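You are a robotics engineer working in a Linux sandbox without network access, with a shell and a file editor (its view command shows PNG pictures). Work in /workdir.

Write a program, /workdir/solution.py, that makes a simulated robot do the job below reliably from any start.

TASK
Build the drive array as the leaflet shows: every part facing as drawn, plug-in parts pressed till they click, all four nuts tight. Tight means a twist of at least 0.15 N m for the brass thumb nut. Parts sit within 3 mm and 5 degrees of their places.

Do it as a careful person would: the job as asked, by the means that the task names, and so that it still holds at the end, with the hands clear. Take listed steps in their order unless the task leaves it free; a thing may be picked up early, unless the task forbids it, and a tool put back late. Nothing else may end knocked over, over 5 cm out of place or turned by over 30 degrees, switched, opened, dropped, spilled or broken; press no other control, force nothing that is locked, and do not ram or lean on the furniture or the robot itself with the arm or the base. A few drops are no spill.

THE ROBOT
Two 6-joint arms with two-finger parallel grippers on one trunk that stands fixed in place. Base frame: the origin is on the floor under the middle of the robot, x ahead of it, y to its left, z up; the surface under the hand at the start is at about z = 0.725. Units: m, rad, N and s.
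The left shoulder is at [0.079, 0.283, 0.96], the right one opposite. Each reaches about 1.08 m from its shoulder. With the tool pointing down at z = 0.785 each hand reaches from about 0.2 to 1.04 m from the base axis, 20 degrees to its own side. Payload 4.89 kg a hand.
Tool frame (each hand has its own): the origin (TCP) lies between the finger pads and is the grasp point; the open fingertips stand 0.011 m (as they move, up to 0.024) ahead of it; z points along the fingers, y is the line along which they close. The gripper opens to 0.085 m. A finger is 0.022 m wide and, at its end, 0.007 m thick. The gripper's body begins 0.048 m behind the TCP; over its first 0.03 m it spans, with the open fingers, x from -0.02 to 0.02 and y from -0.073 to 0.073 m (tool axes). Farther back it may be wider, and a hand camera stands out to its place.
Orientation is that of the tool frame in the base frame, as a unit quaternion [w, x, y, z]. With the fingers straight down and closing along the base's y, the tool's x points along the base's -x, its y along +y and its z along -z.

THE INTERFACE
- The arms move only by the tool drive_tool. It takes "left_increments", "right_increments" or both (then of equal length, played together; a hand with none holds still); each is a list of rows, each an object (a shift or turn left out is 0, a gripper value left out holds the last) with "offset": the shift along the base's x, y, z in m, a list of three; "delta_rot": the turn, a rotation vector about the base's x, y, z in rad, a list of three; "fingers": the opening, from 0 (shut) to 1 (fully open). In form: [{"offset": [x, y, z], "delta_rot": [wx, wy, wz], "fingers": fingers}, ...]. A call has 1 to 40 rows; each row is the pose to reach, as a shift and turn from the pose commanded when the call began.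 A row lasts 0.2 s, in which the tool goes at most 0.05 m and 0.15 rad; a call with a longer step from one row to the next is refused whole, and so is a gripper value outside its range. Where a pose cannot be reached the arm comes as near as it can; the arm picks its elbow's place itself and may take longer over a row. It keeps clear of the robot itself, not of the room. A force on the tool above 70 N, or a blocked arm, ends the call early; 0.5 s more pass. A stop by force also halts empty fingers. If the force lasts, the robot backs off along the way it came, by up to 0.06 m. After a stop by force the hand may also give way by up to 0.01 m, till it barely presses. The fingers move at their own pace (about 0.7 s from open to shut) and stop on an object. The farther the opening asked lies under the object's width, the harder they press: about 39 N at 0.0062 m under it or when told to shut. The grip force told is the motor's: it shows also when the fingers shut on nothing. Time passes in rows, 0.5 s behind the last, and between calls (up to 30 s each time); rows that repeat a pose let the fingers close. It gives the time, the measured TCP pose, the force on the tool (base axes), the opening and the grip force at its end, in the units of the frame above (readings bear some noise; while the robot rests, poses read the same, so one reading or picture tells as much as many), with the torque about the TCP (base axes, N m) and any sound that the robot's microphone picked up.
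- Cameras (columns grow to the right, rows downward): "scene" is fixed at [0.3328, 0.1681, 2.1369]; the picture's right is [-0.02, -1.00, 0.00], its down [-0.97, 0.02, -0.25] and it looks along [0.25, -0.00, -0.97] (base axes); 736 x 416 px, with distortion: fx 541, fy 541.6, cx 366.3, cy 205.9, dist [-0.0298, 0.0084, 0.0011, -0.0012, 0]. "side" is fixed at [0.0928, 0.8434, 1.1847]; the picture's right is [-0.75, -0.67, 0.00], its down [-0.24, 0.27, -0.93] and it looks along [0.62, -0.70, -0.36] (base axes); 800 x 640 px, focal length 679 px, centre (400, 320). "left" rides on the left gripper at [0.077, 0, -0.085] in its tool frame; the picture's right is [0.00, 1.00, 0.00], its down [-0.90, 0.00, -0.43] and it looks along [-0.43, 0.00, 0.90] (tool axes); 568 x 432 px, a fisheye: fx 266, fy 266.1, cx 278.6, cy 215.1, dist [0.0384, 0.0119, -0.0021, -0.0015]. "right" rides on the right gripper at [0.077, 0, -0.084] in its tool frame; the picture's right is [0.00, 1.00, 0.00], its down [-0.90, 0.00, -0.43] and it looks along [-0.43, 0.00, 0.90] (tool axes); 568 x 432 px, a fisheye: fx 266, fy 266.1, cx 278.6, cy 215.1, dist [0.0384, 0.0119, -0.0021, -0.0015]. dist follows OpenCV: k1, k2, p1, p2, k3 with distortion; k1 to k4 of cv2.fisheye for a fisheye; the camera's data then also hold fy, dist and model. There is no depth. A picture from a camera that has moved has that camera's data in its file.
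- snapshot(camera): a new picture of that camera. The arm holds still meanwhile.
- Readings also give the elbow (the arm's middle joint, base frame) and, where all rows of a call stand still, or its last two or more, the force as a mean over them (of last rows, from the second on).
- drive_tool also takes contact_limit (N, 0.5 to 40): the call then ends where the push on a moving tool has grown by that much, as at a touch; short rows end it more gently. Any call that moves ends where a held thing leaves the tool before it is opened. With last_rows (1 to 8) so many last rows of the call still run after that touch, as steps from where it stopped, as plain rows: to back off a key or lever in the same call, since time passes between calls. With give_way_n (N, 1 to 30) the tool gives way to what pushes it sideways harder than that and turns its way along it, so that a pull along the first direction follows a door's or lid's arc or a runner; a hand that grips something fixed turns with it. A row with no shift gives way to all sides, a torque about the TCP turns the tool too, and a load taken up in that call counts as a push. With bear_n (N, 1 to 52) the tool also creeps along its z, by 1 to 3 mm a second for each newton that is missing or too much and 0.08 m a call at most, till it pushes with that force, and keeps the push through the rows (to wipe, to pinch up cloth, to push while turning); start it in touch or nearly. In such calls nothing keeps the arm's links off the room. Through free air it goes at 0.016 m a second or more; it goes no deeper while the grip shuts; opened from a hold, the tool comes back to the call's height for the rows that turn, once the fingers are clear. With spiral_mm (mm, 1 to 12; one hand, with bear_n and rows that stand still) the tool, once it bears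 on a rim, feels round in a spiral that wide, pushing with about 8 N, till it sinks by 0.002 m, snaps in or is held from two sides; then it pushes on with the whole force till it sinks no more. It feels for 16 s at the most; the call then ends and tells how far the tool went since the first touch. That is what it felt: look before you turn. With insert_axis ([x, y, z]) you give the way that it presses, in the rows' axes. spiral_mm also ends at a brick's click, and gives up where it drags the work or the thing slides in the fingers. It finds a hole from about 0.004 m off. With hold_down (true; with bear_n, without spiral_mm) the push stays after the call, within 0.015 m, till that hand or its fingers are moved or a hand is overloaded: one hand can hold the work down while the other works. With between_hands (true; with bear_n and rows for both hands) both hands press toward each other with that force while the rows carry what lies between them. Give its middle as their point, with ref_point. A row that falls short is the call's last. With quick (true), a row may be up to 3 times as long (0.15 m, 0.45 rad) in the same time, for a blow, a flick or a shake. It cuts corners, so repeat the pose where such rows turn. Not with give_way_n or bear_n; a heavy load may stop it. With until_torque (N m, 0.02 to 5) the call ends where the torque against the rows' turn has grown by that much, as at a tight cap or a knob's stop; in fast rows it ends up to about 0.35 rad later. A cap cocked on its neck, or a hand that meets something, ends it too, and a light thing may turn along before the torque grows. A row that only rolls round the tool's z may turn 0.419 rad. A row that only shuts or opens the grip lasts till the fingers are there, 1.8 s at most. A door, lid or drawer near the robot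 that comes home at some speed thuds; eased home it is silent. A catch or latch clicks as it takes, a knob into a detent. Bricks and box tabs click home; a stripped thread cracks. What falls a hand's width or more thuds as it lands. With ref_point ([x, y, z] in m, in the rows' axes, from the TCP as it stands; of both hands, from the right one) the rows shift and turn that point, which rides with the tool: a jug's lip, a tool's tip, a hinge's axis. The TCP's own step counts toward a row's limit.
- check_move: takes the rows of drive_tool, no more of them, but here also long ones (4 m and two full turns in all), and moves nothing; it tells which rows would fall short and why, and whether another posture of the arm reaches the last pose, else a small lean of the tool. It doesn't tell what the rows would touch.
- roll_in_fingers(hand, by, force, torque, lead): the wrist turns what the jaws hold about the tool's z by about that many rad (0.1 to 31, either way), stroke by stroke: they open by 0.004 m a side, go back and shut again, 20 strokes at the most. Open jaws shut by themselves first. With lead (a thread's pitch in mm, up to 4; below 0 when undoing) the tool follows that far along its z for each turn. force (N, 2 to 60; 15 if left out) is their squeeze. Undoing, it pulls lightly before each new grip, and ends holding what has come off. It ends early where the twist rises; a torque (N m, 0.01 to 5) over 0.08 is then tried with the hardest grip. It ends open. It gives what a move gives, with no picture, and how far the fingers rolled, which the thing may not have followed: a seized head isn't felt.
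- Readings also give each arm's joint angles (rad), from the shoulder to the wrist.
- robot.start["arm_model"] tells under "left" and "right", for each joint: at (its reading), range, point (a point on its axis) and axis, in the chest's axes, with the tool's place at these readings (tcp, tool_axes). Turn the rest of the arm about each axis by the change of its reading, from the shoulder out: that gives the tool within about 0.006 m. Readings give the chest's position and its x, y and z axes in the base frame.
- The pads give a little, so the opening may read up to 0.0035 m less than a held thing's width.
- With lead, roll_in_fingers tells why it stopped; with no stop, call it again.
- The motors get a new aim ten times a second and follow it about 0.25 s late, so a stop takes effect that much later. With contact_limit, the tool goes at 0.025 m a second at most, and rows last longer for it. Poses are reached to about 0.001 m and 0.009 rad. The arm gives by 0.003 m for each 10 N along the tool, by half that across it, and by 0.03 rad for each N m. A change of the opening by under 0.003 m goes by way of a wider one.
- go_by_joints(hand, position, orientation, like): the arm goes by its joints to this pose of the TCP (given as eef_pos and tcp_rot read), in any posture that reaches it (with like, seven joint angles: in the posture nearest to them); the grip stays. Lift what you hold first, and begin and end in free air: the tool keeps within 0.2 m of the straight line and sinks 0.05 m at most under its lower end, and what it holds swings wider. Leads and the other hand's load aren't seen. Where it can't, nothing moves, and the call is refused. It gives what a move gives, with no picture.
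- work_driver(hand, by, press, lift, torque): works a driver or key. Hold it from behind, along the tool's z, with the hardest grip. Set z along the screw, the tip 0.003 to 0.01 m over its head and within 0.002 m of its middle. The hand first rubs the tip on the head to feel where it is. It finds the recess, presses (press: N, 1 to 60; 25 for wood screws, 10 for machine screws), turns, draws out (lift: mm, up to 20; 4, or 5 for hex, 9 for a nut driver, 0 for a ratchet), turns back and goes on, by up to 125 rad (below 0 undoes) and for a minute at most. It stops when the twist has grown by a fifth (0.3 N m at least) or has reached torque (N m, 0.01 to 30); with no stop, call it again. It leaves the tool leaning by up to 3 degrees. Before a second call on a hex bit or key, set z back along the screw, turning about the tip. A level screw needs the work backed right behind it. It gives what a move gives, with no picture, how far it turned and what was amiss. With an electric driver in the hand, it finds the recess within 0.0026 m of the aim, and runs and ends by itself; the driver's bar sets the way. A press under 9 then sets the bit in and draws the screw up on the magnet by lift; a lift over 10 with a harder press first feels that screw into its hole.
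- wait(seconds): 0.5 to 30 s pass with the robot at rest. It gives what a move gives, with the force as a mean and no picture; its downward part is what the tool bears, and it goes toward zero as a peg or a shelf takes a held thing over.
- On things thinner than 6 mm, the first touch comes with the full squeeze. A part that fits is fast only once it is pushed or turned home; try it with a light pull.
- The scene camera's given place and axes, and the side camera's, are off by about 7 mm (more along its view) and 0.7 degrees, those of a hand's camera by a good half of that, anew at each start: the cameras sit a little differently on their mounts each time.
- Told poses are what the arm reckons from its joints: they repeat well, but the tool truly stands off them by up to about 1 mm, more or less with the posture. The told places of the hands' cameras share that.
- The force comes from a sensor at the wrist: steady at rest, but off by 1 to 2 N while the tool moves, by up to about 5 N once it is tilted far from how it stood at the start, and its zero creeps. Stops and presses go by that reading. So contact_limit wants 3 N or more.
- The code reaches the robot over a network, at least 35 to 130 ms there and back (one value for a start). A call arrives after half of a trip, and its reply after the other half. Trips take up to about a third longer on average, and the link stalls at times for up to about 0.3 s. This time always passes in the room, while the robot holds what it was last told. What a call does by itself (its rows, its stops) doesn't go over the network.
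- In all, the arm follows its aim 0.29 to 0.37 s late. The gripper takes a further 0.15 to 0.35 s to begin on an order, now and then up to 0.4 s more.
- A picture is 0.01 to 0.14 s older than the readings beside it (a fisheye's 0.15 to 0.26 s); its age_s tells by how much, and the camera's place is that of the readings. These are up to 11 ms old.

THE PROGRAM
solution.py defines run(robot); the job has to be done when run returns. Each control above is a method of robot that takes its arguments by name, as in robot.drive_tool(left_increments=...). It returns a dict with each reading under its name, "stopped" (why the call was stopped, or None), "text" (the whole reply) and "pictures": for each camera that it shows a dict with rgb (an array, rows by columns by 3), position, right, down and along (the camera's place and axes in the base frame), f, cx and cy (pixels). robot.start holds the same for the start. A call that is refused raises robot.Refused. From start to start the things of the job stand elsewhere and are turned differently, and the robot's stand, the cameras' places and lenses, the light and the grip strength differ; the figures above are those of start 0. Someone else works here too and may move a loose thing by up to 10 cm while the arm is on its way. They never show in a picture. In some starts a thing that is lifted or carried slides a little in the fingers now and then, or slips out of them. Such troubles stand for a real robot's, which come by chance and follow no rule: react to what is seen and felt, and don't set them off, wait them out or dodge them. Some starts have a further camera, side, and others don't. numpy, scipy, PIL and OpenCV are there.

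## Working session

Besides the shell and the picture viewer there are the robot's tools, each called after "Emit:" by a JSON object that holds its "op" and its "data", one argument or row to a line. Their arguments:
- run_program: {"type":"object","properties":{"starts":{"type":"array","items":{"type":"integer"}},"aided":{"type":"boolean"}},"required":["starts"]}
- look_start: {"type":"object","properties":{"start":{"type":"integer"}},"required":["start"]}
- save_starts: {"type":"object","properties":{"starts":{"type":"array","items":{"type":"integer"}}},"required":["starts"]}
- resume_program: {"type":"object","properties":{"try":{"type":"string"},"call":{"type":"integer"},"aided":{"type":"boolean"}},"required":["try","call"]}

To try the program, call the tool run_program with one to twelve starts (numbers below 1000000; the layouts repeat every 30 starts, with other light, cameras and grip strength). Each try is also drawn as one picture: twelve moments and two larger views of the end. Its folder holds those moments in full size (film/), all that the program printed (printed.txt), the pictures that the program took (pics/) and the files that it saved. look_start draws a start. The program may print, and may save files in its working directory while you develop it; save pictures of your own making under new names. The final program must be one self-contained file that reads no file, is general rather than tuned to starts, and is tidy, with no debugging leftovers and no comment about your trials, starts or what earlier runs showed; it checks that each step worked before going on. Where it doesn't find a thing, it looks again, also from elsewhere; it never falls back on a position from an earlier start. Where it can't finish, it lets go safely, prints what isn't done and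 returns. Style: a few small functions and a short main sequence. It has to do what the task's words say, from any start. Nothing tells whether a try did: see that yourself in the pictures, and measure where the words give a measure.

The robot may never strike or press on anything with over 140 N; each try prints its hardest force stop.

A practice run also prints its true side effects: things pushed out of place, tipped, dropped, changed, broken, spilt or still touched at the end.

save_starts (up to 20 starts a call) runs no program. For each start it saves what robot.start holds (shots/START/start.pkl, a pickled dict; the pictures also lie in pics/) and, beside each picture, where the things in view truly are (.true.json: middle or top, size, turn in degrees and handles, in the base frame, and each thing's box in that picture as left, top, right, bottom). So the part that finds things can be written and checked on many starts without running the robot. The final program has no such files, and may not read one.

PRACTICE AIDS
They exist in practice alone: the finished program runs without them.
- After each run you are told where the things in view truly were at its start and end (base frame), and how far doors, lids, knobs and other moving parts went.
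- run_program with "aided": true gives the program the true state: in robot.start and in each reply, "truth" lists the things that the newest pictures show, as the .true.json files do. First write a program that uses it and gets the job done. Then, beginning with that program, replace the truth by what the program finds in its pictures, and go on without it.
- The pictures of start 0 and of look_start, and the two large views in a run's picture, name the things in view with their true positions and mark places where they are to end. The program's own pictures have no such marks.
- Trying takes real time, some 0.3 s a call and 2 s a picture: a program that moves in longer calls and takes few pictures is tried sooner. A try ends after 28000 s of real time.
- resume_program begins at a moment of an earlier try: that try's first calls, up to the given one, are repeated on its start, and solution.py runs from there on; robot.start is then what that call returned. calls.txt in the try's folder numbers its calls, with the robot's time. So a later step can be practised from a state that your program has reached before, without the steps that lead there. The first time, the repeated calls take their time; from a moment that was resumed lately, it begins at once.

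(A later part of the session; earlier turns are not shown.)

```bash
cd /workdir && cat src/d_arm.py src/f_plan.py src/g_bench.py
```

```text
# ---------------------------------------------------------------- the arms

UPPER_ARM, FOREARM, WRIST_LINK, WRIST_OFFSET, HAND_LENGTH = 0.425, 0.392, 0.1, 0.134, 0.242
WIDE_OPEN, ROLL_LIMIT = 0.085, 2.9


def pointing_down(place, yaw):
    """The tool's pose with the fingers straight down; at yaw 0 the camera is on the robot's side."""
    return pose_of(place, yaw * Z) @ pose_of(turn=np.pi * Y)


def rod(start, end, width):
    """A square rod between two points, to keep clear of."""
    solid = box(0, 0, width, width, -width / 2, length(end - start) / MM + width / 2, UNSEEN)
    return Thing('arm', pose_of(start, swing_between(Z, unit(end - start))), shape=Model([solid]))


class Arm:
    """One arm: where it reaches, and how it is driven."""

    def __init__(self, robot, side):
        self.robot, self.side, self.inward = robot, side, -1 if side == 'left' else 1
        self.root = np.add(robot.start['chest position'], robot.start['arm_model'][side]['point'][0])
        self.mount, self.heard = None, ''
        self.held = self.grip = None  # the part in the hand, at the pose that it came from, and its grip
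        self.read(robot.start)

    def read(self, reply):
        w, *xyz = reply[self.side + '_tcp_rot']
        self.pose = pose_of(reply[self.side + '_eef_pos'], Rotation.from_quat([*xyz, w]).as_rotvec())
        self.opening = reply[self.side + '_opening']
        self.force = np.array(reply[self.side + '_wrist_force'])  # DBG

    def call(self, control, **arguments):
        reply = getattr(self.robot, control)(**arguments)
        self.read(reply)
        self.heard += reply['text']
        if self.held and 'left the tool' in (reply['stopped'] or ''):
            raise Trouble(f'the {self.held.kind} slipped out of the fingers')
        return reply

    def wrist(self, pose):
        """The wrist's middle, the axis of the joint there, and the elbow's axis."""
        middle = pose[:3, 3] - HAND_LENGTH * pose[:3, 2]
        x, y, _ = middle - self.root
        pan = np.arctan2(y, x) - self.inward * np.arcsin(min(WRIST_OFFSET / np.hypot(x, y), 1))
        across = np.array([-np.sin(pan), np.cos(pan), 0])
        return middle, unit(np.cross(pose[:3, 2], across)), across

    def slack(self, pose):
        """How much farther the arm could stretch at this pose."""
        middle, axis, across = self.wrist(pose)
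        end = middle - WRIST_LINK * axis - self.inward * WRIST_OFFSET * across
        return UPPER_ARM + FOREARM - length(end - self.root)

    def roll(self, pose):
        """The angle of the last joint, about the tool's z."""
        axis = self.wrist(pose)[1]
        return np.arctan2(axis @ pose[:3, 1], -axis @ pose[:3, 0])

    def reaches(self, pose, slack=0.006):
        return slack <= self.slack(pose) < 0.55 and abs(self.roll(pose)) < ROLL_LIMIT

    def above(self, pose, height=0.0):
        """The pose, raised, and drawn towards the shoulder as far as it then has to be."""
        pose = shifted(pose, height * Z)
        while (missing := 0.004 - self.slack(pose)) > 0:
            inwards = unit((self.root - self.wrist(pose)[0]) * (1, 1, 0))
            pose = shifted(pose, (missing + MM) * inwards)
        return pose

    def body(self, pose, opening):
        """The wrist's links, the camera, the hand and what it holds, at this pose."""
        middle, axis, across = self.wrist(pose)
        knee = middle - WRIST_LINK * axis
        return [rod(middle, knee, 84), rod(knee, knee - self.inward * WRIST_OFFSET * across, 84),
                Thing('camera', pose, shape=CAMERA_BOX),
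                Thing('hand', pose, shape=gripper(round(opening, 3))),
                *([self.held.at(pose @ inverse(self.grip.pose))] if self.held else [])]

    @property
    def part(self):
        """The held part, where it is now."""
        return self.held.at(self.pose @ inverse(self.grip.pose))

    def line(self, start, end, step=0.04):
        """Poses along a straight line; the wrist rolls the way round that its limits allow."""
        swing = swing_between(start[:3, 2], end[:3, 2])
        twist = turn_between(turned(start, swing), end) @ end[:3, 2]
        twist += 2 * np.pi * round((self.roll(end) - self.roll(start) - twist) / (2 * np.pi))
        shift = end[:3, 3] - start[:3, 3]
        count = int(max(length(shift) / step, (length(swing) + abs(twist)) / 0.13)) + 1
        return [shifted(turned(start, t * swing), t * shift) @ pose_of(turn=t * twist * Z)
                for t in np.arange(1, count + 1) / count]

    def drive(self, poses, opening=None, **options):
        """Follows the poses; gives why it was stopped, if it was."""
        for first in range(0, len(poses), 22):
            rows = [{'offset': (pose - self.pose)[:3, 3].tolist(),
                     'delta_rot': turn_between(self.pose, pose).tolist()}
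                    for pose in poses[first:first + 22]]
            if opening is not None:
                rows[0]['fingers'] = min(opening / WIDE_OPEN, 1)
            reply = self.call('drive_tool', **{self.side + '_increments': rows}, **options)
            if reply['stopped']:
                return reply['stopped']

    def route(self, start, way, step=0.04):
        """Poses within reach along straight lines through the given ones."""
        return [self.above(pose) for here, there in zip([start, *way], way)
                if not np.allclose(here, there, atol=1e-5) for pose in self.line(here, there, step)]

    def follow(self, way, opening=None, step=0.04, **options):
        """Goes through the given poses. A short last row makes the arm land exactly."""
        *poses, goal = [self.pose, *self.route(self.pose, way, step)]
        back = (poses[-1] - goal)[:3, 3] if poses else np.zeros(3)
        landing = [shifted(goal, 3 * MM * unit(back))] if length(back) > 6 * MM else []
        return self.drive([*poses[1:], *landing, goal], opening, **options)

    def open_to(self, opening):
        self.drive([self.pose], opening)

    def view(self):
        picture = self.robot.snapshot(camera=self.side)['pictures'][self.side]
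        return View(picture, self.mount, self.body(self.pose, self.opening)[3:])

# ---------------------------------------------------------------- planning

# The leaflet's steps in their order: each part, and where its underside ends up in the kit (mm).
SEATS = [('battery', 66.1, 64.1, 24), ('memory module', 64, -5.2, 25.5), ('memory module', 64, -26.2, 25.5),
         ('heat sink', 66.1, 28, 26.3), ('boot stick', 64, -69.6, 24), ('controller card', 64, -47.3, 26),
         ('fan', -65, 50, 24), ('fan', 3, 50, 24), ('dust filter', -38.2, -66.1, 24),
         *[('drive', x, -12, 28) for x in (-82, -54, -26, 2)], ('top plate', 0, 0, 136),
         *[('nut', x, y, 139) for x, y in POSTS]]

# How a thing may be gripped: the turn of the fingers (degrees from closing along its y), the
# width there, the height of the fingertips, the places along it, and how far aside (mm).
GRIPS = {
    'battery': [(0, 18, 11, (0, -8, 8), 0)],
    'memory module': [(0, 4, 21, (0, -10, 10), 0), (90, 68, 20, (0,), 0)],
    'heat sink': [(90, 40, 12, (0, -6, 6), 0), (0, 40, 12, (0, -6, 6), 0)],
    'boot stick': [(0, 8, 27, (0,), 0), (90, 17, 27, (0,), 0)],
    'controller card': [(0, 1.6, 42, (20,), 0)],
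    'fan': [(0, 15, 44, (0, -10, 10), 0), (90, 60, 42, (0,), 0), (20, 24, 44, (0,), 0), (-20, 24, 44, (0,), 0)],
    'dust filter': [(0, 6, 41, (0, -18, 18, -30, 30), 0)],
    'drive': [(90, 9.5, 78, (0,), 0)],
    'top plate': [(0, 14, 14, (0,), 0)],
    'nut': [(turn, 22, 4, (0,), 0) for turn in range(0, 180, 30)],
    'base': [(0, 9, 52, (-12, -40), -46.3)],
    'tray': [(90, 31, 12, (22,), 0), (0, 21, 12, (71, -71), 22), (0, 11, 11, (42,), -20)],
}
TILTS = (0, 0.2, -0.2, 0.4, -0.4, 0.6, -0.6, 0.8, -0.8, 1.0, -1.0)
ASKEW = 1.1  # the slant that counts for a grip which turns the part as it closes

# How far what is too heavy to lift may be slid over the table, and the parts that may be set aside for it.
SLIDES = {'base': 0.16, 'tray': 0.045}
SMALL = ('battery', 'heat sink', 'nut', 'fan')

Grip = collections.namedtuple('Grip', 'pose width slant cost')
Plan = collections.namedtuple('Plan', 'thing slot arm grip opening goal release cost')


@functools.cache
def grips_of(kind):
    """The tool's poses in a thing's frame, the plainest first; it tilts about the line of closing."""
    grips = []
    for turn, width, height, places, aside in GRIPS.get(kind, ()):
        for along, tilt, flip in itertools.product(places, TILTS, (0, np.pi)):
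            tips = pointing_down(np.array([along, aside, max(height, 3 + 11 * abs(np.sin(tilt)))]) * MM, flip)
            pose = tips @ pose_of(turn=tilt * Y) @ pose_of(-fingertip(width * MM) * Z)
            slant = abs(tilt) + (ASKEW if turn % 90 and kind != 'nut' else 0)
            cost = slant + abs(along - places[0]) / 80 + (width / 74) ** 2
            grips.append(Grip(pose_of(turn=np.radians(turn) * Z) @ pose, width * MM, slant, cost))
    return sorted(grips, key=lambda grip: grip.cost)


def twins(thing):
    """The poses in which a part lies just as it does."""
    count = SYMMETRY.get(thing.kind, 1)
    return [thing.pose @ pose_of(turn=2 * np.pi * k / count * Z) for k in range(count)]


def upright(thing):
    return thing.pose[2, 2] > np.cos(0.07)


def apart_from(things, thing, slot):
    """The things, without a thing or without the part in one of its slots."""
    rest = [Thing(thing.kind, thing.pose, tuple(one for one in thing.load if one != slot))] if slot else []
    return [other for other in things if other is not thing] + rest


def keeps_off(pieces, obstacles, margin):
    return all(gap(piece, obstacles, margin) >= margin for piece in pieces)


def room_for(arm, part, grip, obstacles):
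    """How wide the fingers can open around a grip, and what its tightness costs; None if it won't do."""
    pose = part.pose @ grip.pose
    if pose[2, 2] > -0.5 or abs(pose[2, 1]) > 0.2:
        return None
    if not (arm.reaches(pose) and arm.reaches(shifted(pose, 0.025 * Z))):
        return None
    if lowest(arm.body(pose, grip.width)[:4]) < TABLE + 0.002:
        return None
    drawn_in = (part.at(arm.above(pose, up) @ inverse(grip.pose)) for up in np.arange(0.03, 0.16, 0.02)
                if arm.slack(shifted(pose, up * Z)) < 0.004)
    if part.kind in SLIDES:
        obstacles = [*obstacles, part]
    elif not keeps_off(drawn_in, obstacles, 0.004):
        return None
    way, room = [arm.above(pose, up) for up in (0, 0.02, 0.045, 0.08)], None
    for spare, margin, cost in ((0.007, 0.001, 0.3), (0.011, 0.0025, 0.15), (0.018, 0.005, 0)):
        opening = min(grip.width + spare, WIDE_OPEN)
        if not keeps_off((piece for one in way for piece in arm.body(one, opening)[3::-1]), obstacles, margin):
            break
        room = opening, cost
    return room


def plan_move(arms, things, thing, slot, goals, steepest=np.inf):
    """The best way to bring a part to one of the goals in one grip, or None. The first arm is preferred."""
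    part, obstacles, best = thing.part(slot), apart_from(things, thing, slot), None
    for grip, (rank, arm) in itertools.product(grips_of(part.kind), enumerate(arms)):
        cost = grip.cost + 0.25 * rank
        if grip.slant > steepest or best and cost >= best.cost:
            continue
        reached = [goal for goal in goals if arm.reaches(goal @ grip.pose)]
        start = reached and room_for(arm, part, grip, obstacles)
        for goal in reached if start else ():
            total = cost + start[1] + 0.02 * abs(arm.roll(goal @ grip.pose))
            if (not best or total < best.cost) and (end := room_for(arm, part.at(goal), grip, obstacles)):
                if not best or total + end[1] < best.cost:
                    best = Plan(thing, slot, arm, grip, start[0], goal, end[0], total + end[1])
    return best


def plan_fitting(arms, things, thing, slot, seated):
    """A way from a part's place straight into its seat. Nuts are turned, so their grip is upright."""
    if upright(thing):
        return plan_move(arms, things, thing, slot, twins(seated), 0 if seated.kind == 'nut' else 1)


def able_arms(arms, things, thing, slot=None, steepest=np.inf):
    """The arms that can grip a part at all."""
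    part, others = thing.part(slot), apart_from(things, thing, slot)
    grips = [grip for grip in grips_of(part.kind) if grip.slant <= steepest]
    return [arm for arm in arms if any(room_for(arm, part, grip, others) for grip in grips)]


def plan_aside(arms, things, thing, spots, seated=None):
    """A way to stand a loose part on a free spot; given a seat, so that it can go there next."""
    others = apart_from(things, thing, None)
    able = able_arms(arms, things, thing)
    merits = np.array([gap(stood(thing, spot, np.eye(4)), others, 0.06) - 0.03 * length(spot - thing.middle)
                       + 0.3 * min(0.1, *[arm.slack(pointing_down(spot, 0)) for arm in arms]) for spot in spots])
    for _ in range(5 if able else 0):
        spot = spots[merits.argmax()]
        merits[length(spots - spot, axis=1) < 0.06] = -np.inf
        stands = [stood(thing, spot, pose_of(turn=turn * Z)) for turn in np.arange(8) * np.pi / 4]
        stands = [one for one in stands if keeps_off([one], others, 0.015)]
        if seated:
            onward = [plan for one in stands if (plan := plan_fitting(arms, others, one, None, seated))]
            stands = [plan.thing for plan in onward if plan.cost < min(one.cost for one in onward) + 0.35]
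        if plan := plan_move(able, things, thing, None, [one.pose for one in stands]):
            return plan


def sweep_of(thing, goal):
    return [thing.at(shifted(thing.pose, share * (goal - thing.pose)[:3, 3])) for share in (0.25, 0.5, 0.75, 1)]


def in_the_way(thing, goal, other):
    """Whether a thing, slid to a goal, would come too near to another."""
    return not keeps_off(sweep_of(thing, goal), [other], min(0.008, gap(thing, [other]) - MM / 2))


def plan_slide(arms, things, thing, slid_so_far, serves, spots):
    """The least sliding after which a thing serves, or None. Small parts may be in its way."""
    others, limit = apart_from(things, thing, None), SLIDES.get(thing.kind, 0)
    shifts = table_grid((0, 0), limit, 0.01, -TABLE).reshape(-1, 3) @ thing.pose[:3, :3].T
    stocked = [(other, slot) for other in others if other.kind in HOLDS for slot in other.load
               if able_arms(arms, things, other, slot, 0)]
    best, least = None, np.inf
    for shift in sorted(shifts[length(shifts + slid_so_far, axis=1) <= limit], key=length):
        goal = shifted(thing.pose, shift)
        if length(shift) < least and length(spots - goal[:3, 3], axis=1).min() < 0.02:
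            blockers = [other for other in others if in_the_way(thing, goal, other)]
            cost = length(shift) + sum(0.02 if one.kind in SMALL else np.inf for one in blockers)
            rest, there = [other for other in others if other not in blockers], thing.at(goal)
            if cost < least and serves(there) and all(able_arms(arms, [there, *rest], *one, 0) for one in stocked):
                if plan := plan_move(arms, rest, thing, None, [goal]):
                    best, least = plan, cost
    return best

# ---------------------------------------------------------------- the bench

CARRY_HEIGHT = TABLE + 0.175
LOOSE = ('tray', 'rack', 'top plate', 'heat sink', 'battery', *['fan'] * 2, *['nut'] * 4)

# Where the hand stands to look, in a thing's axes: x, y, z (m), and its turn (degrees).
AROUND_BASE = [(-.06, -.06, .19, 0), (-.07, 0, .19, 90), (0, .02, .19, 180), (.07, 0, .19, -90),
               (.06, -.06, .19, 0), (.16, -.1, .25, 0), (-.12, -.12, .25, 0)]
ALONG_TABLE = [[(-.36, -.06, .25, 0), (-.12, -.12, .25, 0), (.16, -.1, .25, 0), (.34, -.02, .25, 0)],
               [(.42, .04, .22, -70), (.2, -.12, .22, -70), (-.1, .04, .22, 180), (-.4, -.1, .22, 70)]]
AROUND = [(0, -.1, .19, 0), (.06, 0, .19, 90), (0, .1, .19, 180)]


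class Bench:
    """What is known of the things on the table, and the arms; the first is the one at work."""

    def __init__(self, robot):
        self.robot, self.arms = robot, [Arm(robot, 'left'), Arm(robot, 'right')]
        self.base = Thing('base', np.eye(4))
        self.things, self.missing = [], [Thing(kind, np.eye(4), HOLDS.get(kind, ())) for kind in LOOSE]
        self.spots = None  # places on the table top
        self.slid = collections.defaultdict(float)

    @property
    def arm(self):
        return self.arms[0]

    @property
    def tall(self):
        return [thing for thing in self.things if thing.kind in ('leaflet', 'wall')]

    def others(self, thing):
        return apart_from(self.things, thing, None)

    def use(self, arm):
        if arm is not self.arm:
            self.park()
            self.arms.reverse()

    def park(self):
        self.travel(pointing_down((0.33, -0.5 * self.arm.inward, 1.05), 0))

    def raised(self, pose):
        """The pose, so high that the hand and what it holds pass over everything."""
        return self.arm.above(pose, max(CARRY_HEIGHT - lowest(self.arm.body(pose, self.arm.opening)), 0))

    def clear(self, poses):
        return all(gap(piece, self.tall) > 0.005 for pose in poses for piece in self.arm.body(pose, WIDE_OPEN))

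    def go(self, way, opening=None, **options):
        if stopped := self.arm.follow(way, opening, **options):
            raise Trouble(f'the {self.arm.side} arm was stopped: {stopped}')

    def travel(self, goal, opening=None):
        """Goes up, across and down to a pose, by a way that keeps clear of the leaflet."""
        arm, way = self.arm, [goal]
        if length((goal - arm.pose)[:2, 3]) > 0.015 or length(turn_between(arm.pose, goal)) > 0.15:
            start, end = self.raised(arm.pose), self.raised(goal)
            for back in (0, 0.06, 0.12, 0.2):
                inwards = -back * self.base.pose[:3, 1]
                way = [start, shifted(start, inwards), shifted(end, inwards), end, goal]
                if self.clear(arm.route(start, way[1:4])):
                    break
        self.go(way, opening)

    def look_from(self, thing, places):
        """Pictures from places around a thing, as near to them as the arm can safely come."""
        arm, views = self.arm, []
        around = pose_of((*thing.middle[:2], TABLE), yaw_of(thing.pose) * Z)
        for *place, turn in places:
            pose = self.raised(around @ pointing_down(place, np.radians(90 + turn)))
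            pose = pose @ pose_of(turn=(np.clip(arm.roll(pose), -ROLL_LIMIT, ROLL_LIMIT) - arm.roll(pose)) * Z)
            while not self.clear([pose]):
                pose = arm.above(shifted(pose, -0.02 * self.base.pose[:3, 1]))
            self.travel(pose, None if arm.held else WIDE_OPEN)
            views.append(arm.view())
        return views


# ---------------------------------------------------------------- keeping track of things

def find_base(bench):
    """Parks both arms and finds the base from above, or else with the hands' cameras."""
    bench.use(bench.arms[1])
    bench.park()
    views = [View(bench.robot.snapshot(camera='scene')['pictures']['scene'])]
    for arm in [*bench.arms, None]:
        if found := find_all(bench.base, 1, views, [], (0.7, 0), 0.9):
            bench.base.pose = found[0].pose
            leaflet = find_leaflet(bench.base, views, np.linspace(-0.12, 0.12, 7))
            bench.things = [bench.base, leaflet, Thing('wall', bench.base.pose)]
            return
        if arm:
            bench.use(arm)
            bench.travel(pointing_down((0.6, -0.2 * arm.inward, 1.1), 0))
            views = [arm.view()]
    raise Trouble('the base is not found')


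def calibrate_arm(bench):
    """Looks at the base from all sides to learn how the hand's camera sits; gives the pictures."""
    base = bench.base
    for _ in range(3):
        views = bench.look_from(base, AROUND_BASE[:1])
        seen, sure = find_at(base, base.middle, views, [])
        note('first look at base', seen, sure)  # DBG
        if sure > SURE:
            base.pose = seen.pose
        views += bench.look_from(base, AROUND_BASE[1:])
        try:
            bench.arm.mount, seen = calibrate(views, base, [])
        except Trouble:
            base.pose = next(iter(find_all(base, 1, views, [], base.middle, 0.3)), base).pose
        else:
            base.pose = seen.pose
            note('calibrated', seen, txt(bench.arm.mount))  # DBG
            return views
    raise Trouble('the base is not seen well enough')


def take_stock(bench, views, centre, reach):
    """Looks for the missing things in the pictures."""
    for _, alike in itertools.groupby(list(bench.missing), key=lambda thing: thing.kind):
        alike = list(alike)
        for thing, seen in zip(alike, find_all(alike[0], len(alike), views, bench.things, centre, reach)):
            thing.pose = seen.pose
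            bench.missing.remove(thing)
            bench.things.append(thing)
            note('found', seen)  # DBG


def survey(bench):
    """Finds the base, calibrates each arm that reaches it, and finds the other things."""
    find_base(bench)
    base, leaflet, wall = bench.things
    offset = (inverse(base.pose) @ leaflet.pose)[0, 3]
    near = [arm for arm in bench.arms if length(arm.root - base.middle) < 1.12]
    for arm in sorted(near, key=lambda arm: -length(arm.root - base.middle)):
        bench.use(arm)
        views = calibrate_arm(bench)
    bench.arms = [arm for arm in bench.arms if arm in near]
    views += bench.look_from(base, ALONG_TABLE[0][::3] + ALONG_TABLE[1])
    leaflet.pose, wall.pose = find_leaflet(base, views, [offset]).pose, base.pose
    note('leaflet', txt(inverse(base.pose) @ leaflet.pose))  # DBG
    take_stock(bench, views, base.middle, 0.6)
    spots = carry(base.pose, table_grid((0, -0.2), 0.4, 0.025, -TABLE).reshape(-1, 3))
    bench.spots = spots[bare(spots, 0.04, views, bench.things) > 0.95]


def seek(bench, thing):
    """Looks for a missing thing around where it last was, and then all along the table."""
    views = []
    if thing.pose[:3, 3].any():
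        views = bench.look_from(thing, AROUND)
        take_stock(bench, views, thing.middle, 0.18)
    for places in ALONG_TABLE:
        if thing in bench.missing:
            views += bench.look_from(bench.base, places)
            take_stock(bench, views, bench.base.middle, 0.6)
    if thing in bench.missing:
        raise Trouble(f'the {thing.kind} is not found')


def locate(bench, thing, views, leeway):
    """Corrects a thing's pose from pictures; seeks it anew if it is not there."""
    freedoms = on_table(leeway, min(leeway / thing.model.radius, 0.3))[:2 if thing.kind == 'nut' else 3]
    others = bench.others(thing)
    seen = judged(thing, views, others, freedoms, lead=25)[0]
    sure = sureness(seen, views[-1:], others, refine(seen, views[-1:], others, freedoms / 4)[1])
    note('locate', seen, round(sure, 2), 'by', txt(inverse(thing.pose) @ seen.pose))  # DBG
    if sure < 0.22:
        bench.things.remove(thing)
        bench.missing.insert(0, thing)
        bench.travel(bench.raised(bench.arm.pose))
        seek(bench, thing)
        raise Trouble(f'the {thing.kind} had been moved')
    thing.pose = seen.pose
```

```bash
cd /workdir && cat src/h_steps.py src/z_main.py dbg.py; cat ed.py t2.py rv.py wb.py lg.py pl.py
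```

```text
# ---------------------------------------------------------------- handling

# How far above its seat a part first meets the kit (mm), and the parts that click home.
MOUTHS = {'battery': 9, 'memory module': 17, 'heat sink': 6, 'boot stick': 12, 'controller card': 25,
          'fan': 28, 'dust filter': 28, 'drive': 39, 'top plate': 13, 'nut': 10}
CLICKING = ('battery', 'memory module', 'heat sink', 'boot stick', 'controller card', 'drive')


def grasp(bench, plan):
    """Looks at a part twice on the way down to it, and closes the fingers on it."""
    arm, thing, grip = plan.arm, plan.thing, plan.grip
    bench.use(arm)
    views = bench.look_from(thing, AROUND[::2]) if thing.kind == 'fan' else []
    bench.travel(bench.raised(thing.part(plan.slot).pose @ grip.pose), plan.opening)
    for leeway, height in ((0.012, 0.04), (0.004, 0)):
        planned = thing.pose
        views.append(arm.view())
        locate(bench, thing, views, leeway)
        part = thing.part(plan.slot)
        if length(turn_between(planned, thing.pose)) > 0.4 or not room_for(
                arm, part, grip, apart_from(bench.things, thing, plan.slot)):
            raise Trouble(f'the {part.kind} needs another grip')
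        if height:
            bench.go([arm.above(part.pose @ grip.pose, height)])
    bench.go([part.pose @ grip.pose], step=0.005, contact_limit=6)
    arm.open_to(0)
    say(arm, 'shut')  # DBG
    if all(abs(arm.opening - one.width) > min(0.003, one.width / 2) for one in grips_of(part.kind)):
        arm.open_to(plan.opening)
        raise Trouble(f'the fingers missed the {part.kind}')


def pick_up(bench, plan):
    """Takes a part into the hand. Closing centres it between the fingers; the rest of the miss stays."""
    grasp(bench, plan)
    arm, part = plan.arm, plan.thing.part(plan.slot)
    miss = inverse(part.pose @ plan.grip.pose) @ arm.pose
    arm.hold = plan.grip.pose @ pose_of(miss[:3, 3] * (1, 0, 1), turn_between(np.eye(4), miss) * Y)
    arm.held = part
    if plan.slot:
        plan.thing.load = tuple(slot for slot in plan.thing.load if slot != plan.slot)
    else:
        bench.things.remove(part)
    bench.go([shifted(arm.pose, 0.025 * Z)], step=0.008)


def let_go(bench, opening):
    """Opens the fingers and rises clear."""
    bench.arm.open_to(opening)
    bench.arm.held = None
    bench.go([shifted(bench.arm.pose, 0.02 * Z), bench.raised(bench.arm.pose)], step=0.02)


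def set_down(bench, goal, opening):
    """Stands the held part on the table."""
    arm, part = bench.arm, bench.arm.held
    bench.travel(shifted(goal @ arm.hold, 0.025 * Z))
    arm.follow([shifted(goal @ arm.hold, -0.008 * Z)], step=0.003, contact_limit=4)
    say(arm, 'set down', goal)  # DBG
    if arm.part.pose[2, 3] > goal[2, 3] + 0.012:
        raise Trouble(f'there is no room to set the {part.kind} down')
    part.pose = goal
    bench.things.append(part)
    let_go(bench, opening)


def put_aside(bench, plan):
    pick_up(bench, plan)
    set_down(bench, plan.goal, plan.release)


def drag(bench, plan):
    arm, thing = plan.arm, plan.thing
    grasp(bench, plan)
    start = arm.pose
    for _ in range(2):
        arm.follow([shifted(start, (plan.goal - thing.pose)[:3, 3] * (1, 1, 0))], step=0.008)
        say(arm, 'slid')  # DBG
    shift = (arm.pose - start)[:3, 3] * (1, 1, 0)
    thing.pose = shifted(thing.pose, shift)
    bench.slid[thing] += shift
    let_go(bench, plan.release)
    locate(bench, thing, [arm.view()], 0.012)


def clear_way(bench, thing, goal):
    """Sets aside the small parts in a thing's way, and those that it would hem in at its goal."""
    sweep = sweep_of(thing, goal)
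    for part in [one for one in bench.things if one.kind in SMALL]:
        there = Thing(thing.kind, goal, tuple(SEATS) if (thing.kind, part.kind) == ('base', 'nut') else thing.load)
        if in_the_way(thing, goal, part) or not able_arms(bench.arms, [there, *bench.things], part):
            beside = [keeps_off([stood(part, spot, np.eye(4))], sweep, 0.06) for spot in bench.spots]
            if plan := plan_aside(bench.arms, bench.things, part, bench.spots[beside]):
                note('clear', part, txt(plan.goal))  # DBG
                put_aside(bench, plan)


def slide(bench, thing, serves):
    """Slides the base or the tray over the table till it serves; False if there is no way to."""
    plan = plan_slide(bench.arms, bench.things, thing, bench.slid[thing], serves, bench.spots)
    if plan:
        note('slide', thing, (plan.goal - thing.pose)[:3, 3])  # DBG
        clear_way(bench, thing, plan.goal)
        drag(bench, plan)
    return bool(plan)


# ---------------------------------------------------------------- building

def posts_in_reach(bench, base, spare):
    return all(max(arm.slack(pointing_down(base.part(seat).pose[:3, 3] + 0.05 * Z, 0))
                   for arm in bench.arms) > spare for seat in SEATS[-len(POSTS):])


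def make_room(bench):
    """Brings the posts into reach, and frees the parts that the hand cannot get at beside the kit."""
    base = bench.base
    stuck = [one for one in bench.things if one.kind in SMALL and not able_arms(bench.arms, bench.things, one)]
    if not (posts_in_reach(bench, base, 0.009) and keeps_off([base], stuck, 0.045)):
        slide(bench, base, lambda there: posts_in_reach(bench, there, 0.014) and keeps_off([there], stuck, 0.05))
    clear_way(bench, base, base.pose)


def sources(things, kind):
    """Where parts of a kind are that are not yet fitted: each a thing and its slot, or none."""
    return [(thing, slot) for thing in things if thing.kind != 'base'
            for slot in (None, *thing.load) if thing.part(slot).kind == kind]


def hands_out(bench, others, slot, seated, tray):
    """Whether, with the tray there, one part can go to its seat and the others can be gripped."""
    return (all(able_arms(bench.arms, others, tray, one) for one in tray.load[::-1])
            and plan_fitting(bench.arms, others, tray, slot, seated))


def plan_seat(bench, seat):
    """A way to bring a part straight into a seat; where there is none, it makes one."""
    for _ in range(4):
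        seated, found = bench.base.part(seat), sources(bench.things, seat[0])
        if not found:
            seek(bench, sources(bench.missing, seat[0])[0][0])
            continue
        plans = [plan for source in found if (plan := plan_fitting(bench.arms, bench.things, *source, seated))]
        if plans:
            return min(plans, key=lambda plan: plan.cost)
        for thing, slot in found:
            if slot and slide(bench, thing, functools.partial(hands_out, bench, bench.others(thing), slot, seated)):
                break
            if not slot and (plan := plan_aside(bench.arms, bench.things, thing, bench.spots, seated)):
                note('relay', thing, txt(plan.goal))  # DBG
                put_aside(bench, plan)
                break
    raise Trouble(f'the {seat[0]} cannot be brought to its seat')


def hover(bench, place):
    """Brings the held part to just over its place in the base, looking at the base on the way."""
    arm, base, views = bench.arm, bench.base, []
    bench.travel(bench.raised(base.pose @ place @ arm.hold))
    for leeway, height in ((0.008, 18), (0.003, 10)):
        if arm.held.kind != 'top plate':
            views.append(arm.view())
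            locate(bench, base, views, leeway)
            in_hand(bench, views[-1])  # DBG
        over = shifted(base.pose @ place @ arm.hold, (MOUTHS[arm.held.kind] + height) * MM * Z)
        bench.go([over], step=0.02)


def depth_left(arm, goal):
    return (arm.part.pose - goal)[2, 3]


def press_home(arm, goal):
    """Lowers the held part into its seat, feels for the way in where it meets a rim, and presses."""
    kind, arm.heard = arm.held.kind, ''
    say(arm, 'over', goal)  # DBG
    arm.follow([shifted(goal @ arm.hold, -0.004 * Z)], step=0.003, contact_limit=4)
    say(arm, 'touch', goal)  # DBG
    for force in (10, 15, 21, 30) if kind in CLICKING else (8,):
        if 'snap' in arm.heard or kind not in CLICKING and depth_left(arm, goal) < (0.0072 if kind == 'nut' else 0.002):
            return
        arm.drive([arm.pose] * 3, bear_n=force, spiral_mm=3, insert_axis=[0, 0, -1])
        say(arm, 'spiral', goal)  # DBG


def screw_down(arm, goal):
    """Turns the held nut till it is tight."""
    for _ in range(4):
        text = arm.call('roll_in_fingers', hand=arm.side, by=31, torque=0.25, lead=1.0)['text']
        say(arm, 'rolled', goal)  # DBG
        if 'torque asked for' in text or 'shut on nothing' in text:
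            break


def fit_part(bench, seat):
    """Fetches a part and fits it into its seat."""
    base = bench.base
    if not base.load or not posts_in_reach(bench, base, 0.009):
        make_room(bench)
    plan = plan_seat(bench, seat)
    arm, place = plan.arm, inverse(base.pose) @ plan.goal
    note('=====', seat, arm.side, 'tilt', plan.grip.slant, 'width', plan.grip.width, plan.opening, plan.release, round(plan.cost, 2))  # DBG
    if seat[0] == 'top plate':
        bench.use(arm)
        locate(bench, base, bench.look_from(base, AROUND_BASE[:5:4]), 0.008)
    pick_up(bench, plan)
    hover(bench, place)
    press_home(arm, base.pose @ place)
    if seat[0] == 'nut':
        screw_down(arm, base.pose @ place)
    let_go(bench, max(plan.release, arm.opening))
    seated(bench, seat)  # DBG
    base.load += (seat,)


def screw_down(arm, goal):
    pass


def run(robot):
    bench = Bench(robot)
    survey(bench)
    for seat in SEATS:
        for _ in range(3):
            try:
                fit_part(bench, seat)
                break
            except Trouble as trouble:
                note('Trouble:', trouble)
                arm = bench.arm
                if arm.held:
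                    part = arm.part
                    say(arm, 'LOST?')
                    arm.view()
                    arm.call('wait', seconds=1)
                    say(arm, 'LOST?')
                    if arm.opening > 0.001:
                        return
                    arm.held = None
                    bench.look_from(part, AROUND)
                    note('   lies', true_of(part))
                    bench.base.load += (seat,) * (seat[0] in ('top plate',))
                    break
                bench.travel(bench.raised(bench.arm.pose))
    bench.park()


import pickle, time, re, traceback
LOG, SPY, NOTES = {}, [], []
def txt(p): return f"{np.round(p[:3,3]*1000,1)}{np.round(Rotation.from_matrix(p[:3,:3]).as_euler('ZYX',degrees=True),1)}".replace('  ',' ')
class Spy:
    def __init__(s,r): s.r=r; s.start=r.start; s.Refused=r.Refused; s.n=0; s.last=None; s.bench=None; s.truth=None
    def __getattr__(s,k):
        def f(**a):
            s.n+=1; r=getattr(s.r,k)(**a)
            if k=='snapshot':
                b=s.bench; arm=b.arm; s.truth=r.get('truth')
                LOG[s.n]=dict({k:v for k,v in r['pictures'][a['camera']].items() if k!='rgb'},camera=a['camera'],mount=arm.mount,tool=arm.pose,opening=arm.opening,held=arm.held and (arm.held.kind,arm.hold),things=[(t.kind,t.pose,t.load) for t in b.things],truth=r.get('truth'))
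            else:
                s.last=r
                if (r['stopped'] and 'as much as was asked' not in r['stopped']) or 'thud' in r['text'] or 'crack' in r['text']: note('!!',k,extra(r))
            return r
        return f
def extra(r):
    e=' | '.join(l for l in r['text'].split('\n') if not l.startswith(('left','right','chest','time_s')))
    return re.sub(r"stopped in row (\d+) \(\w+ hand\): the force on the tool changed by as much as was asked; the commanded pose now lies on the row's line, as far along as the tool got",r'CONTACT\1',e)
def note(*a):
    def f(x):
        if isinstance(x,Thing): return f"{x.kind} {txt(x.pose)} "+','.join(f'{100*v:.0f}' for v in getattr(x,'parts',()))
        return str(np.round(x,4)) if isinstance(x,np.ndarray) else str(x)
    print(f'#{SPY[0].n if SPY else 0}',*map(f,a),file=NOTES[0] if NOTES else None,flush=True)
def say(arm,label,goal=None):
    if not SPY: return
    r=SPY[0].last
    note(' ',label,'rel '+txt(inverse(goal)@arm.part.pose) if goal is not None else txt(arm.pose),'F',arm.force,'open',round(arm.opening*1000,1),'grip',r[arm.side+'_grasp_force'],extra(r))
NAMES={'backup battery':'battery','copper heat sink':'heat sink','cooling fan':'fan','array drive':'drive','brass thumb nut':'nut'}
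def true_of(part):
    c=[t for t in SPY[0].truth or [] if NAMES.get(t['name'],t['name'])==part.kind]
    if c:
        t=min(c,key=lambda t:length(np.array(t['centre'])-part.middle))
        return f"true {np.round((np.array(t['centre'])-part.middle)@part.pose[:3,:3]*1000,1)} {(t['yaw']-np.degrees(yaw_of(part.pose))+90)%180-90:.0f} tilt {t['tilt']}"
    return ''
def in_hand(bench,view):
    if not SPY: return
    arm=bench.arm; part=arm.part; R=arm.pose[:3,:3]; hands=view.hands; view.hands=hands[:1]
    fr=np.array([[*(.004*R[:,0]),0,0,0],[*(.004*R[:,2]),0,0,0],[0,0,0,*(.06*R[:,1])]])
    seen,share=fit(part,[view],bench.things,fr); view.hands=hands
    note('   in hand',txt(inverse(part.pose)@seen.pose),round(share,2),true_of(part))
def seated(bench,seat):
    if not SPY: return
    v=bench.arm.view(); part=bench.base.part(seat)
    seen,share=refine(part,[v],bench.things,any_way(.003,.03))
    note('   seated',txt(inverse(part.pose)@seen.pose),round(share,2),round(agreement(part,[v],bench.things),2),true_of(part))
_run,_Bench=run,Bench
def Bench(robot):
    robot.bench=_Bench(robot); return robot.bench
def run(robot):
    NOTES.append(open('notes.txt','w')); SPY.append(Spy(robot)); t=time.process_time()
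    try: _run(SPY[0])
    except Exception: note(traceback.format_exc()); print(traceback.format_exc()[-300:])
    finally: pickle.dump(LOG,open('log.pkl','wb')); print('cpu',time.process_time()-t)
def sub(fn,a,b,n=1):
    s=open(fn).read(); assert s.count(a)>=1,(fn,a); open(fn,'w').write(s.replace(a,b) if n==0 else s.replace(a,b,n))
def cut(fn,a,b,new):
    s=open(fn).read(); i=s.index(a); j=s.index(b,i+1) if b else len(s); open(fn,'w').write(s[:i]+new+s[j:])
from rv import *
import time
L=loadrun('011_start134'); ims=[]
for kind,a,b,pl in (('nut',391,399,(.573,-.207,.735)),('memory module',133,140,(.784,-.059,.737)),('top plate',374,381,(.825,.395,.73))):
    ns=[n for n in L if a<n<b]; vs=[V(L,n) for n in ns]; th=TH(L,ns[0]); t=Thing(kind,np.eye(4),fallen=True); t0=time.time()
    f=tumbled(t,np.array(pl),vs,th); g,s=judged(f,vs,th,on_table(.004,.1),25); print(txt(f),txt(g),g.middle.round(4),g.parts,time.time()-t0)
    for v in vs:
        im=overlay(v,[g],th,s=3,pad=20); k=220/max(im.shape); ims.append(cv2.resize(im,None,fx=k,fy=k))
    for v in vs:
        lo,d,G=gain_map(v,t.model.colour[:1],th,np.array(pl),t.model.radius+.02); im=np.repeat((128+250*G).clip(0,255).astype(np.uint8),3,2)[::-1,::-1]; k=220/max(im.shape); ims.append(cv2.resize(im,None,fx=k,fy=k))
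show.save(ims,6)
from dv import *
import glob,sys,core
def loadrun(d):
    d=glob.glob(f'runs/*{d}')[-1] if not d.startswith('runs') else d
    L=pickle.load(open(d+'/log.pkl','rb')); F=sorted(f for f in glob.glob(d+'/pics/*.png') if not f.split('/')[-1].startswith('000'))
    assert len(F)>=len(L),(len(F),len(L))
    for (n,p),f in zip(L.items(),F): p['file']=f
    return L
def V(L,n,mount=None):
    p=L[n]; p=dict(p,rgb=cv2.imread(p['file'])[...,::-1])
    if p['camera']=='scene': return View(p)
    if mount is None: mount=p['mount']
    if mount is None: mount=next((q['mount'] for q in L.values() if q['camera']==p['camera'] and q['mount'] is not None),None)
    hands=[Thing('hand',p['tool'],shape=gripper(round(p['opening'],3)))]
    if p['held']: hands.append(Thing(p['held'][0],p['tool']@inverse(p['held'][1])))
    return View(p,mount,hands)
def TH(L,n): return [Thing(*t) for t in L[n]['things']]
def full(v,things=(),s=1): return overlay(v,things,s=s,box=(0,0,*v.image.shape[1::-1]))
from rv import *
import pl, why, map as mp
def bench_at(run,n):
    L=loadrun(run); n=min(L,key=lambda m:abs(m-n)); s=int(run.split('start')[1])%30
    b=pl.world(s); b.things=TH(L,n); b.base=next(t for t in b.things if t.kind=='base')
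    g=table_grid((0,-.2),.4,.025,-TABLE).reshape(-1,3); b.spots=carry(b.base.pose,g[g[:,1]>-.2]); return L,b
import re,sys,glob,numpy as np
def num(s): return np.array(s.replace('-',' -').replace('e -','e-').split(),float)
for d in sorted(glob.glob(f'runs/{sys.argv[1]}*')):
    f=d+'/notes.txt' if glob.glob(d+'/notes.txt') else d+'/printed.txt'
    print('\n'+d[5:],end=': ')
    for l in open(f):
        if m:=re.search(r"===== \('(\w+).*\) (\w)\w+ tilt (\S+) width (\S+)",l): print(f" | {m[1][:3]}{m[2].upper()}{abs(float(m[3])) or ''}",end='')
        elif m:=re.search(r'in hand.* true \[([^]]*)\] (\S+)(?: tilt (\S+))?',l):
            v=num(m[1])
            if 2.6<np.linalg.norm(v)<30 or (m[3] and float(m[3])>1 and np.linalg.norm(v)<30): print(f' H{v}T{m[3]}',end='')
        elif m:=re.search(r'^#\d+ +(touch|spiral|press|poke) rel \[([^]]*)\]',l): print(f" {m[1][0]}{num(m[2])[2]:.0f}{'*' if 'snap' in l else ''}",end='')
        elif m:=re.search(r'^#\d+ +rolled rel \[([^]]*)\]',l): print(f" r{num(m[1])[2]:.0f}{'*' if 'asked for' in l else ''}",end='')
        elif m:=re.search(r'seated.* true \[([^]]*)\] (\S+)',l):
            v=num(m[1])
            if 2.6<np.linalg.norm(v)<30: print(f' S{v}',end='')
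        elif m:=re.match(r'#(\d+) (slide|relay|clear) (\w+)',l): print(f' <{m[2]} {m[3]}>',end='')
        elif m:=re.match(r'(?:#(\d+) )?Trouble: (.*)',l): print(f' !{m[1] or ""}({m[2].replace("the ","")[:70]})',end='')
        elif 'thud' in l and '!!' in l: print(' THUD'+l.split()[0],end='')
        elif re.match(r'\w*Error|Not done|.*Refused',l): print(' '+l.strip()[:150],end='')
import core,sys,time,pickle
from core import *
from tr import truth
B={0:(.814,.148),1:(.828,.104),2:(.817,.026),3:(.826,.161),4:(.714,-.507),5:(.932,.088),6:(.875,.082),7:(.833,.154),8:(.817,.192),9:(.821,.047),10:(.831,.106),11:(.825,.202),12:(.815,.156),13:(.809,.102),14:(.815,.142),15:(.806,.243),16:(.882,.046),17:(.806,.154),18:(.815,.147),19:(.883,.053),20:(.818,.21),21:(.822,.147),22:(.803,.045),23:(.812,.195),24:(.811,.254),25:(.829,.15),26:(.808,.149),27:(.816,.161),28:(.916,.104),29:(.828,.029)}
def P(x,y,yaw,z=TABLE): return pose_of((x,y,z),(0,0,np.radians(yaw)))
class R: pass
def world(s):
    r=R(); r.start=pickle.load(open(f'shots/{s}/start.pkl','rb')); b=core._Bench(r); base=b.base
    x,y=B[s]
    if s!=4: x=round((x-.815)/.05)*.05+.815; y=round(y/.05)*.05
    base.pose=P(x,y,-135 if s==4 else -90); b.things=[base,Thing('wall',base.pose),Thing('leaflet',base.pose@pose_of((0,.126,0),1.016*X)@pose_of(.15*Y))]; parts=[]
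    for t in truth(s):
        kind=NAMES.get(t['name'],t['name'])
        if kind not in SOLIDS: continue
        p=P(*t['centre'][:2],t['yaw'],t['foot_top_z'][0])
        if kind=='fan' and t['tilt']>3:
            p=pose_of(t['centre'],np.radians(t['yaw'])*Z)@pose_of(turn=np.radians(t['tilt'])*(X*(-1) if t['tilt']>30 else Y))@pose_of(-.03*Z)
        if not any(q.kind==kind and length(q.pose[:3,3]-p[:3,3])<.005 for q in parts): parts.append(Thing(kind,p))
    for kind in HOLDS:
        if kind=='tray':
            q=next(p for p in parts if p.kind in('dust filter','boot stick')); sl=next(x for x in HOLDS[kind] if x[0]==q.kind); p=q.pose@pose_of(-np.array(sl[1:])*MM)
        else:
            d=[p for p in parts if p.kind=='drive']; p=d[0].pose.copy(); p[:3,3]=np.mean([q.pose[:3,3] for q in d],0)-.008*Z
        b.things.append(Thing(kind,p,HOLDS[kind]))
    b.things+=[p for p in parts if p.kind in LOOSE]; b.missing=[]
    b.arms=[a for a in b.arms if length(a.root-base.middle)<1.12]
    g=table_grid((0,-.2),.4,.025,-TABLE).reshape(-1,3); b.spots=carry(base.pose,g[g[:,1]>-.2])
    return b
out=[]
def take(b,plan):
    b.arms.sort(key=lambda a:a is not plan.arm)
    if plan.slot: plan.thing.load=tuple(s for s in plan.thing.load if s!=plan.slot)
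    else: b.things.remove(plan.thing)
def aside(b,plan):
    b.arms.sort(key=lambda a:a is not plan.arm); plan.thing.pose=plan.goal; out.append(f'[{plan.thing.kind[:3]}{plan.arm.side[0].upper()}{plan.cost:.1f}]')
core.put_aside=aside; core.note=lambda *a:None
def drag(bench,plan):
    thing=plan.thing; bench.arms.sort(key=lambda a:a is not plan.arm)
    sh=(plan.goal-thing.pose)[:3,3]; bench.slid[thing]+=sh; out.append(f'<{thing.kind}{np.rint(sh@thing.pose[:3,:2]*1000)}{plan.arm.side[0].upper()}{plan.cost:.1f}>'); thing.pose=plan.goal
core.drag=drag
if __name__=='__main__':
  for s in map(int,sys.argv[1:]):
    b=world(s); out.clear(); t0=time.time()
    make_room(b)
    for seat in SEATS:
        if not sources(b.things,seat[0]): out.append('-')
        else:
            try: q=plan_seat(b,seat); take(b,q); out.append(f'{seat[0][:2]}{q.arm.side[0].upper()}{q.cost:.1f}')
            except Trouble: out.append(f'**{seat[0][:6]}**')
        b.base.load+=(seat,)
    print(s,f'{time.time()-t0:.0f}s',' '.join(out),flush=True)
```

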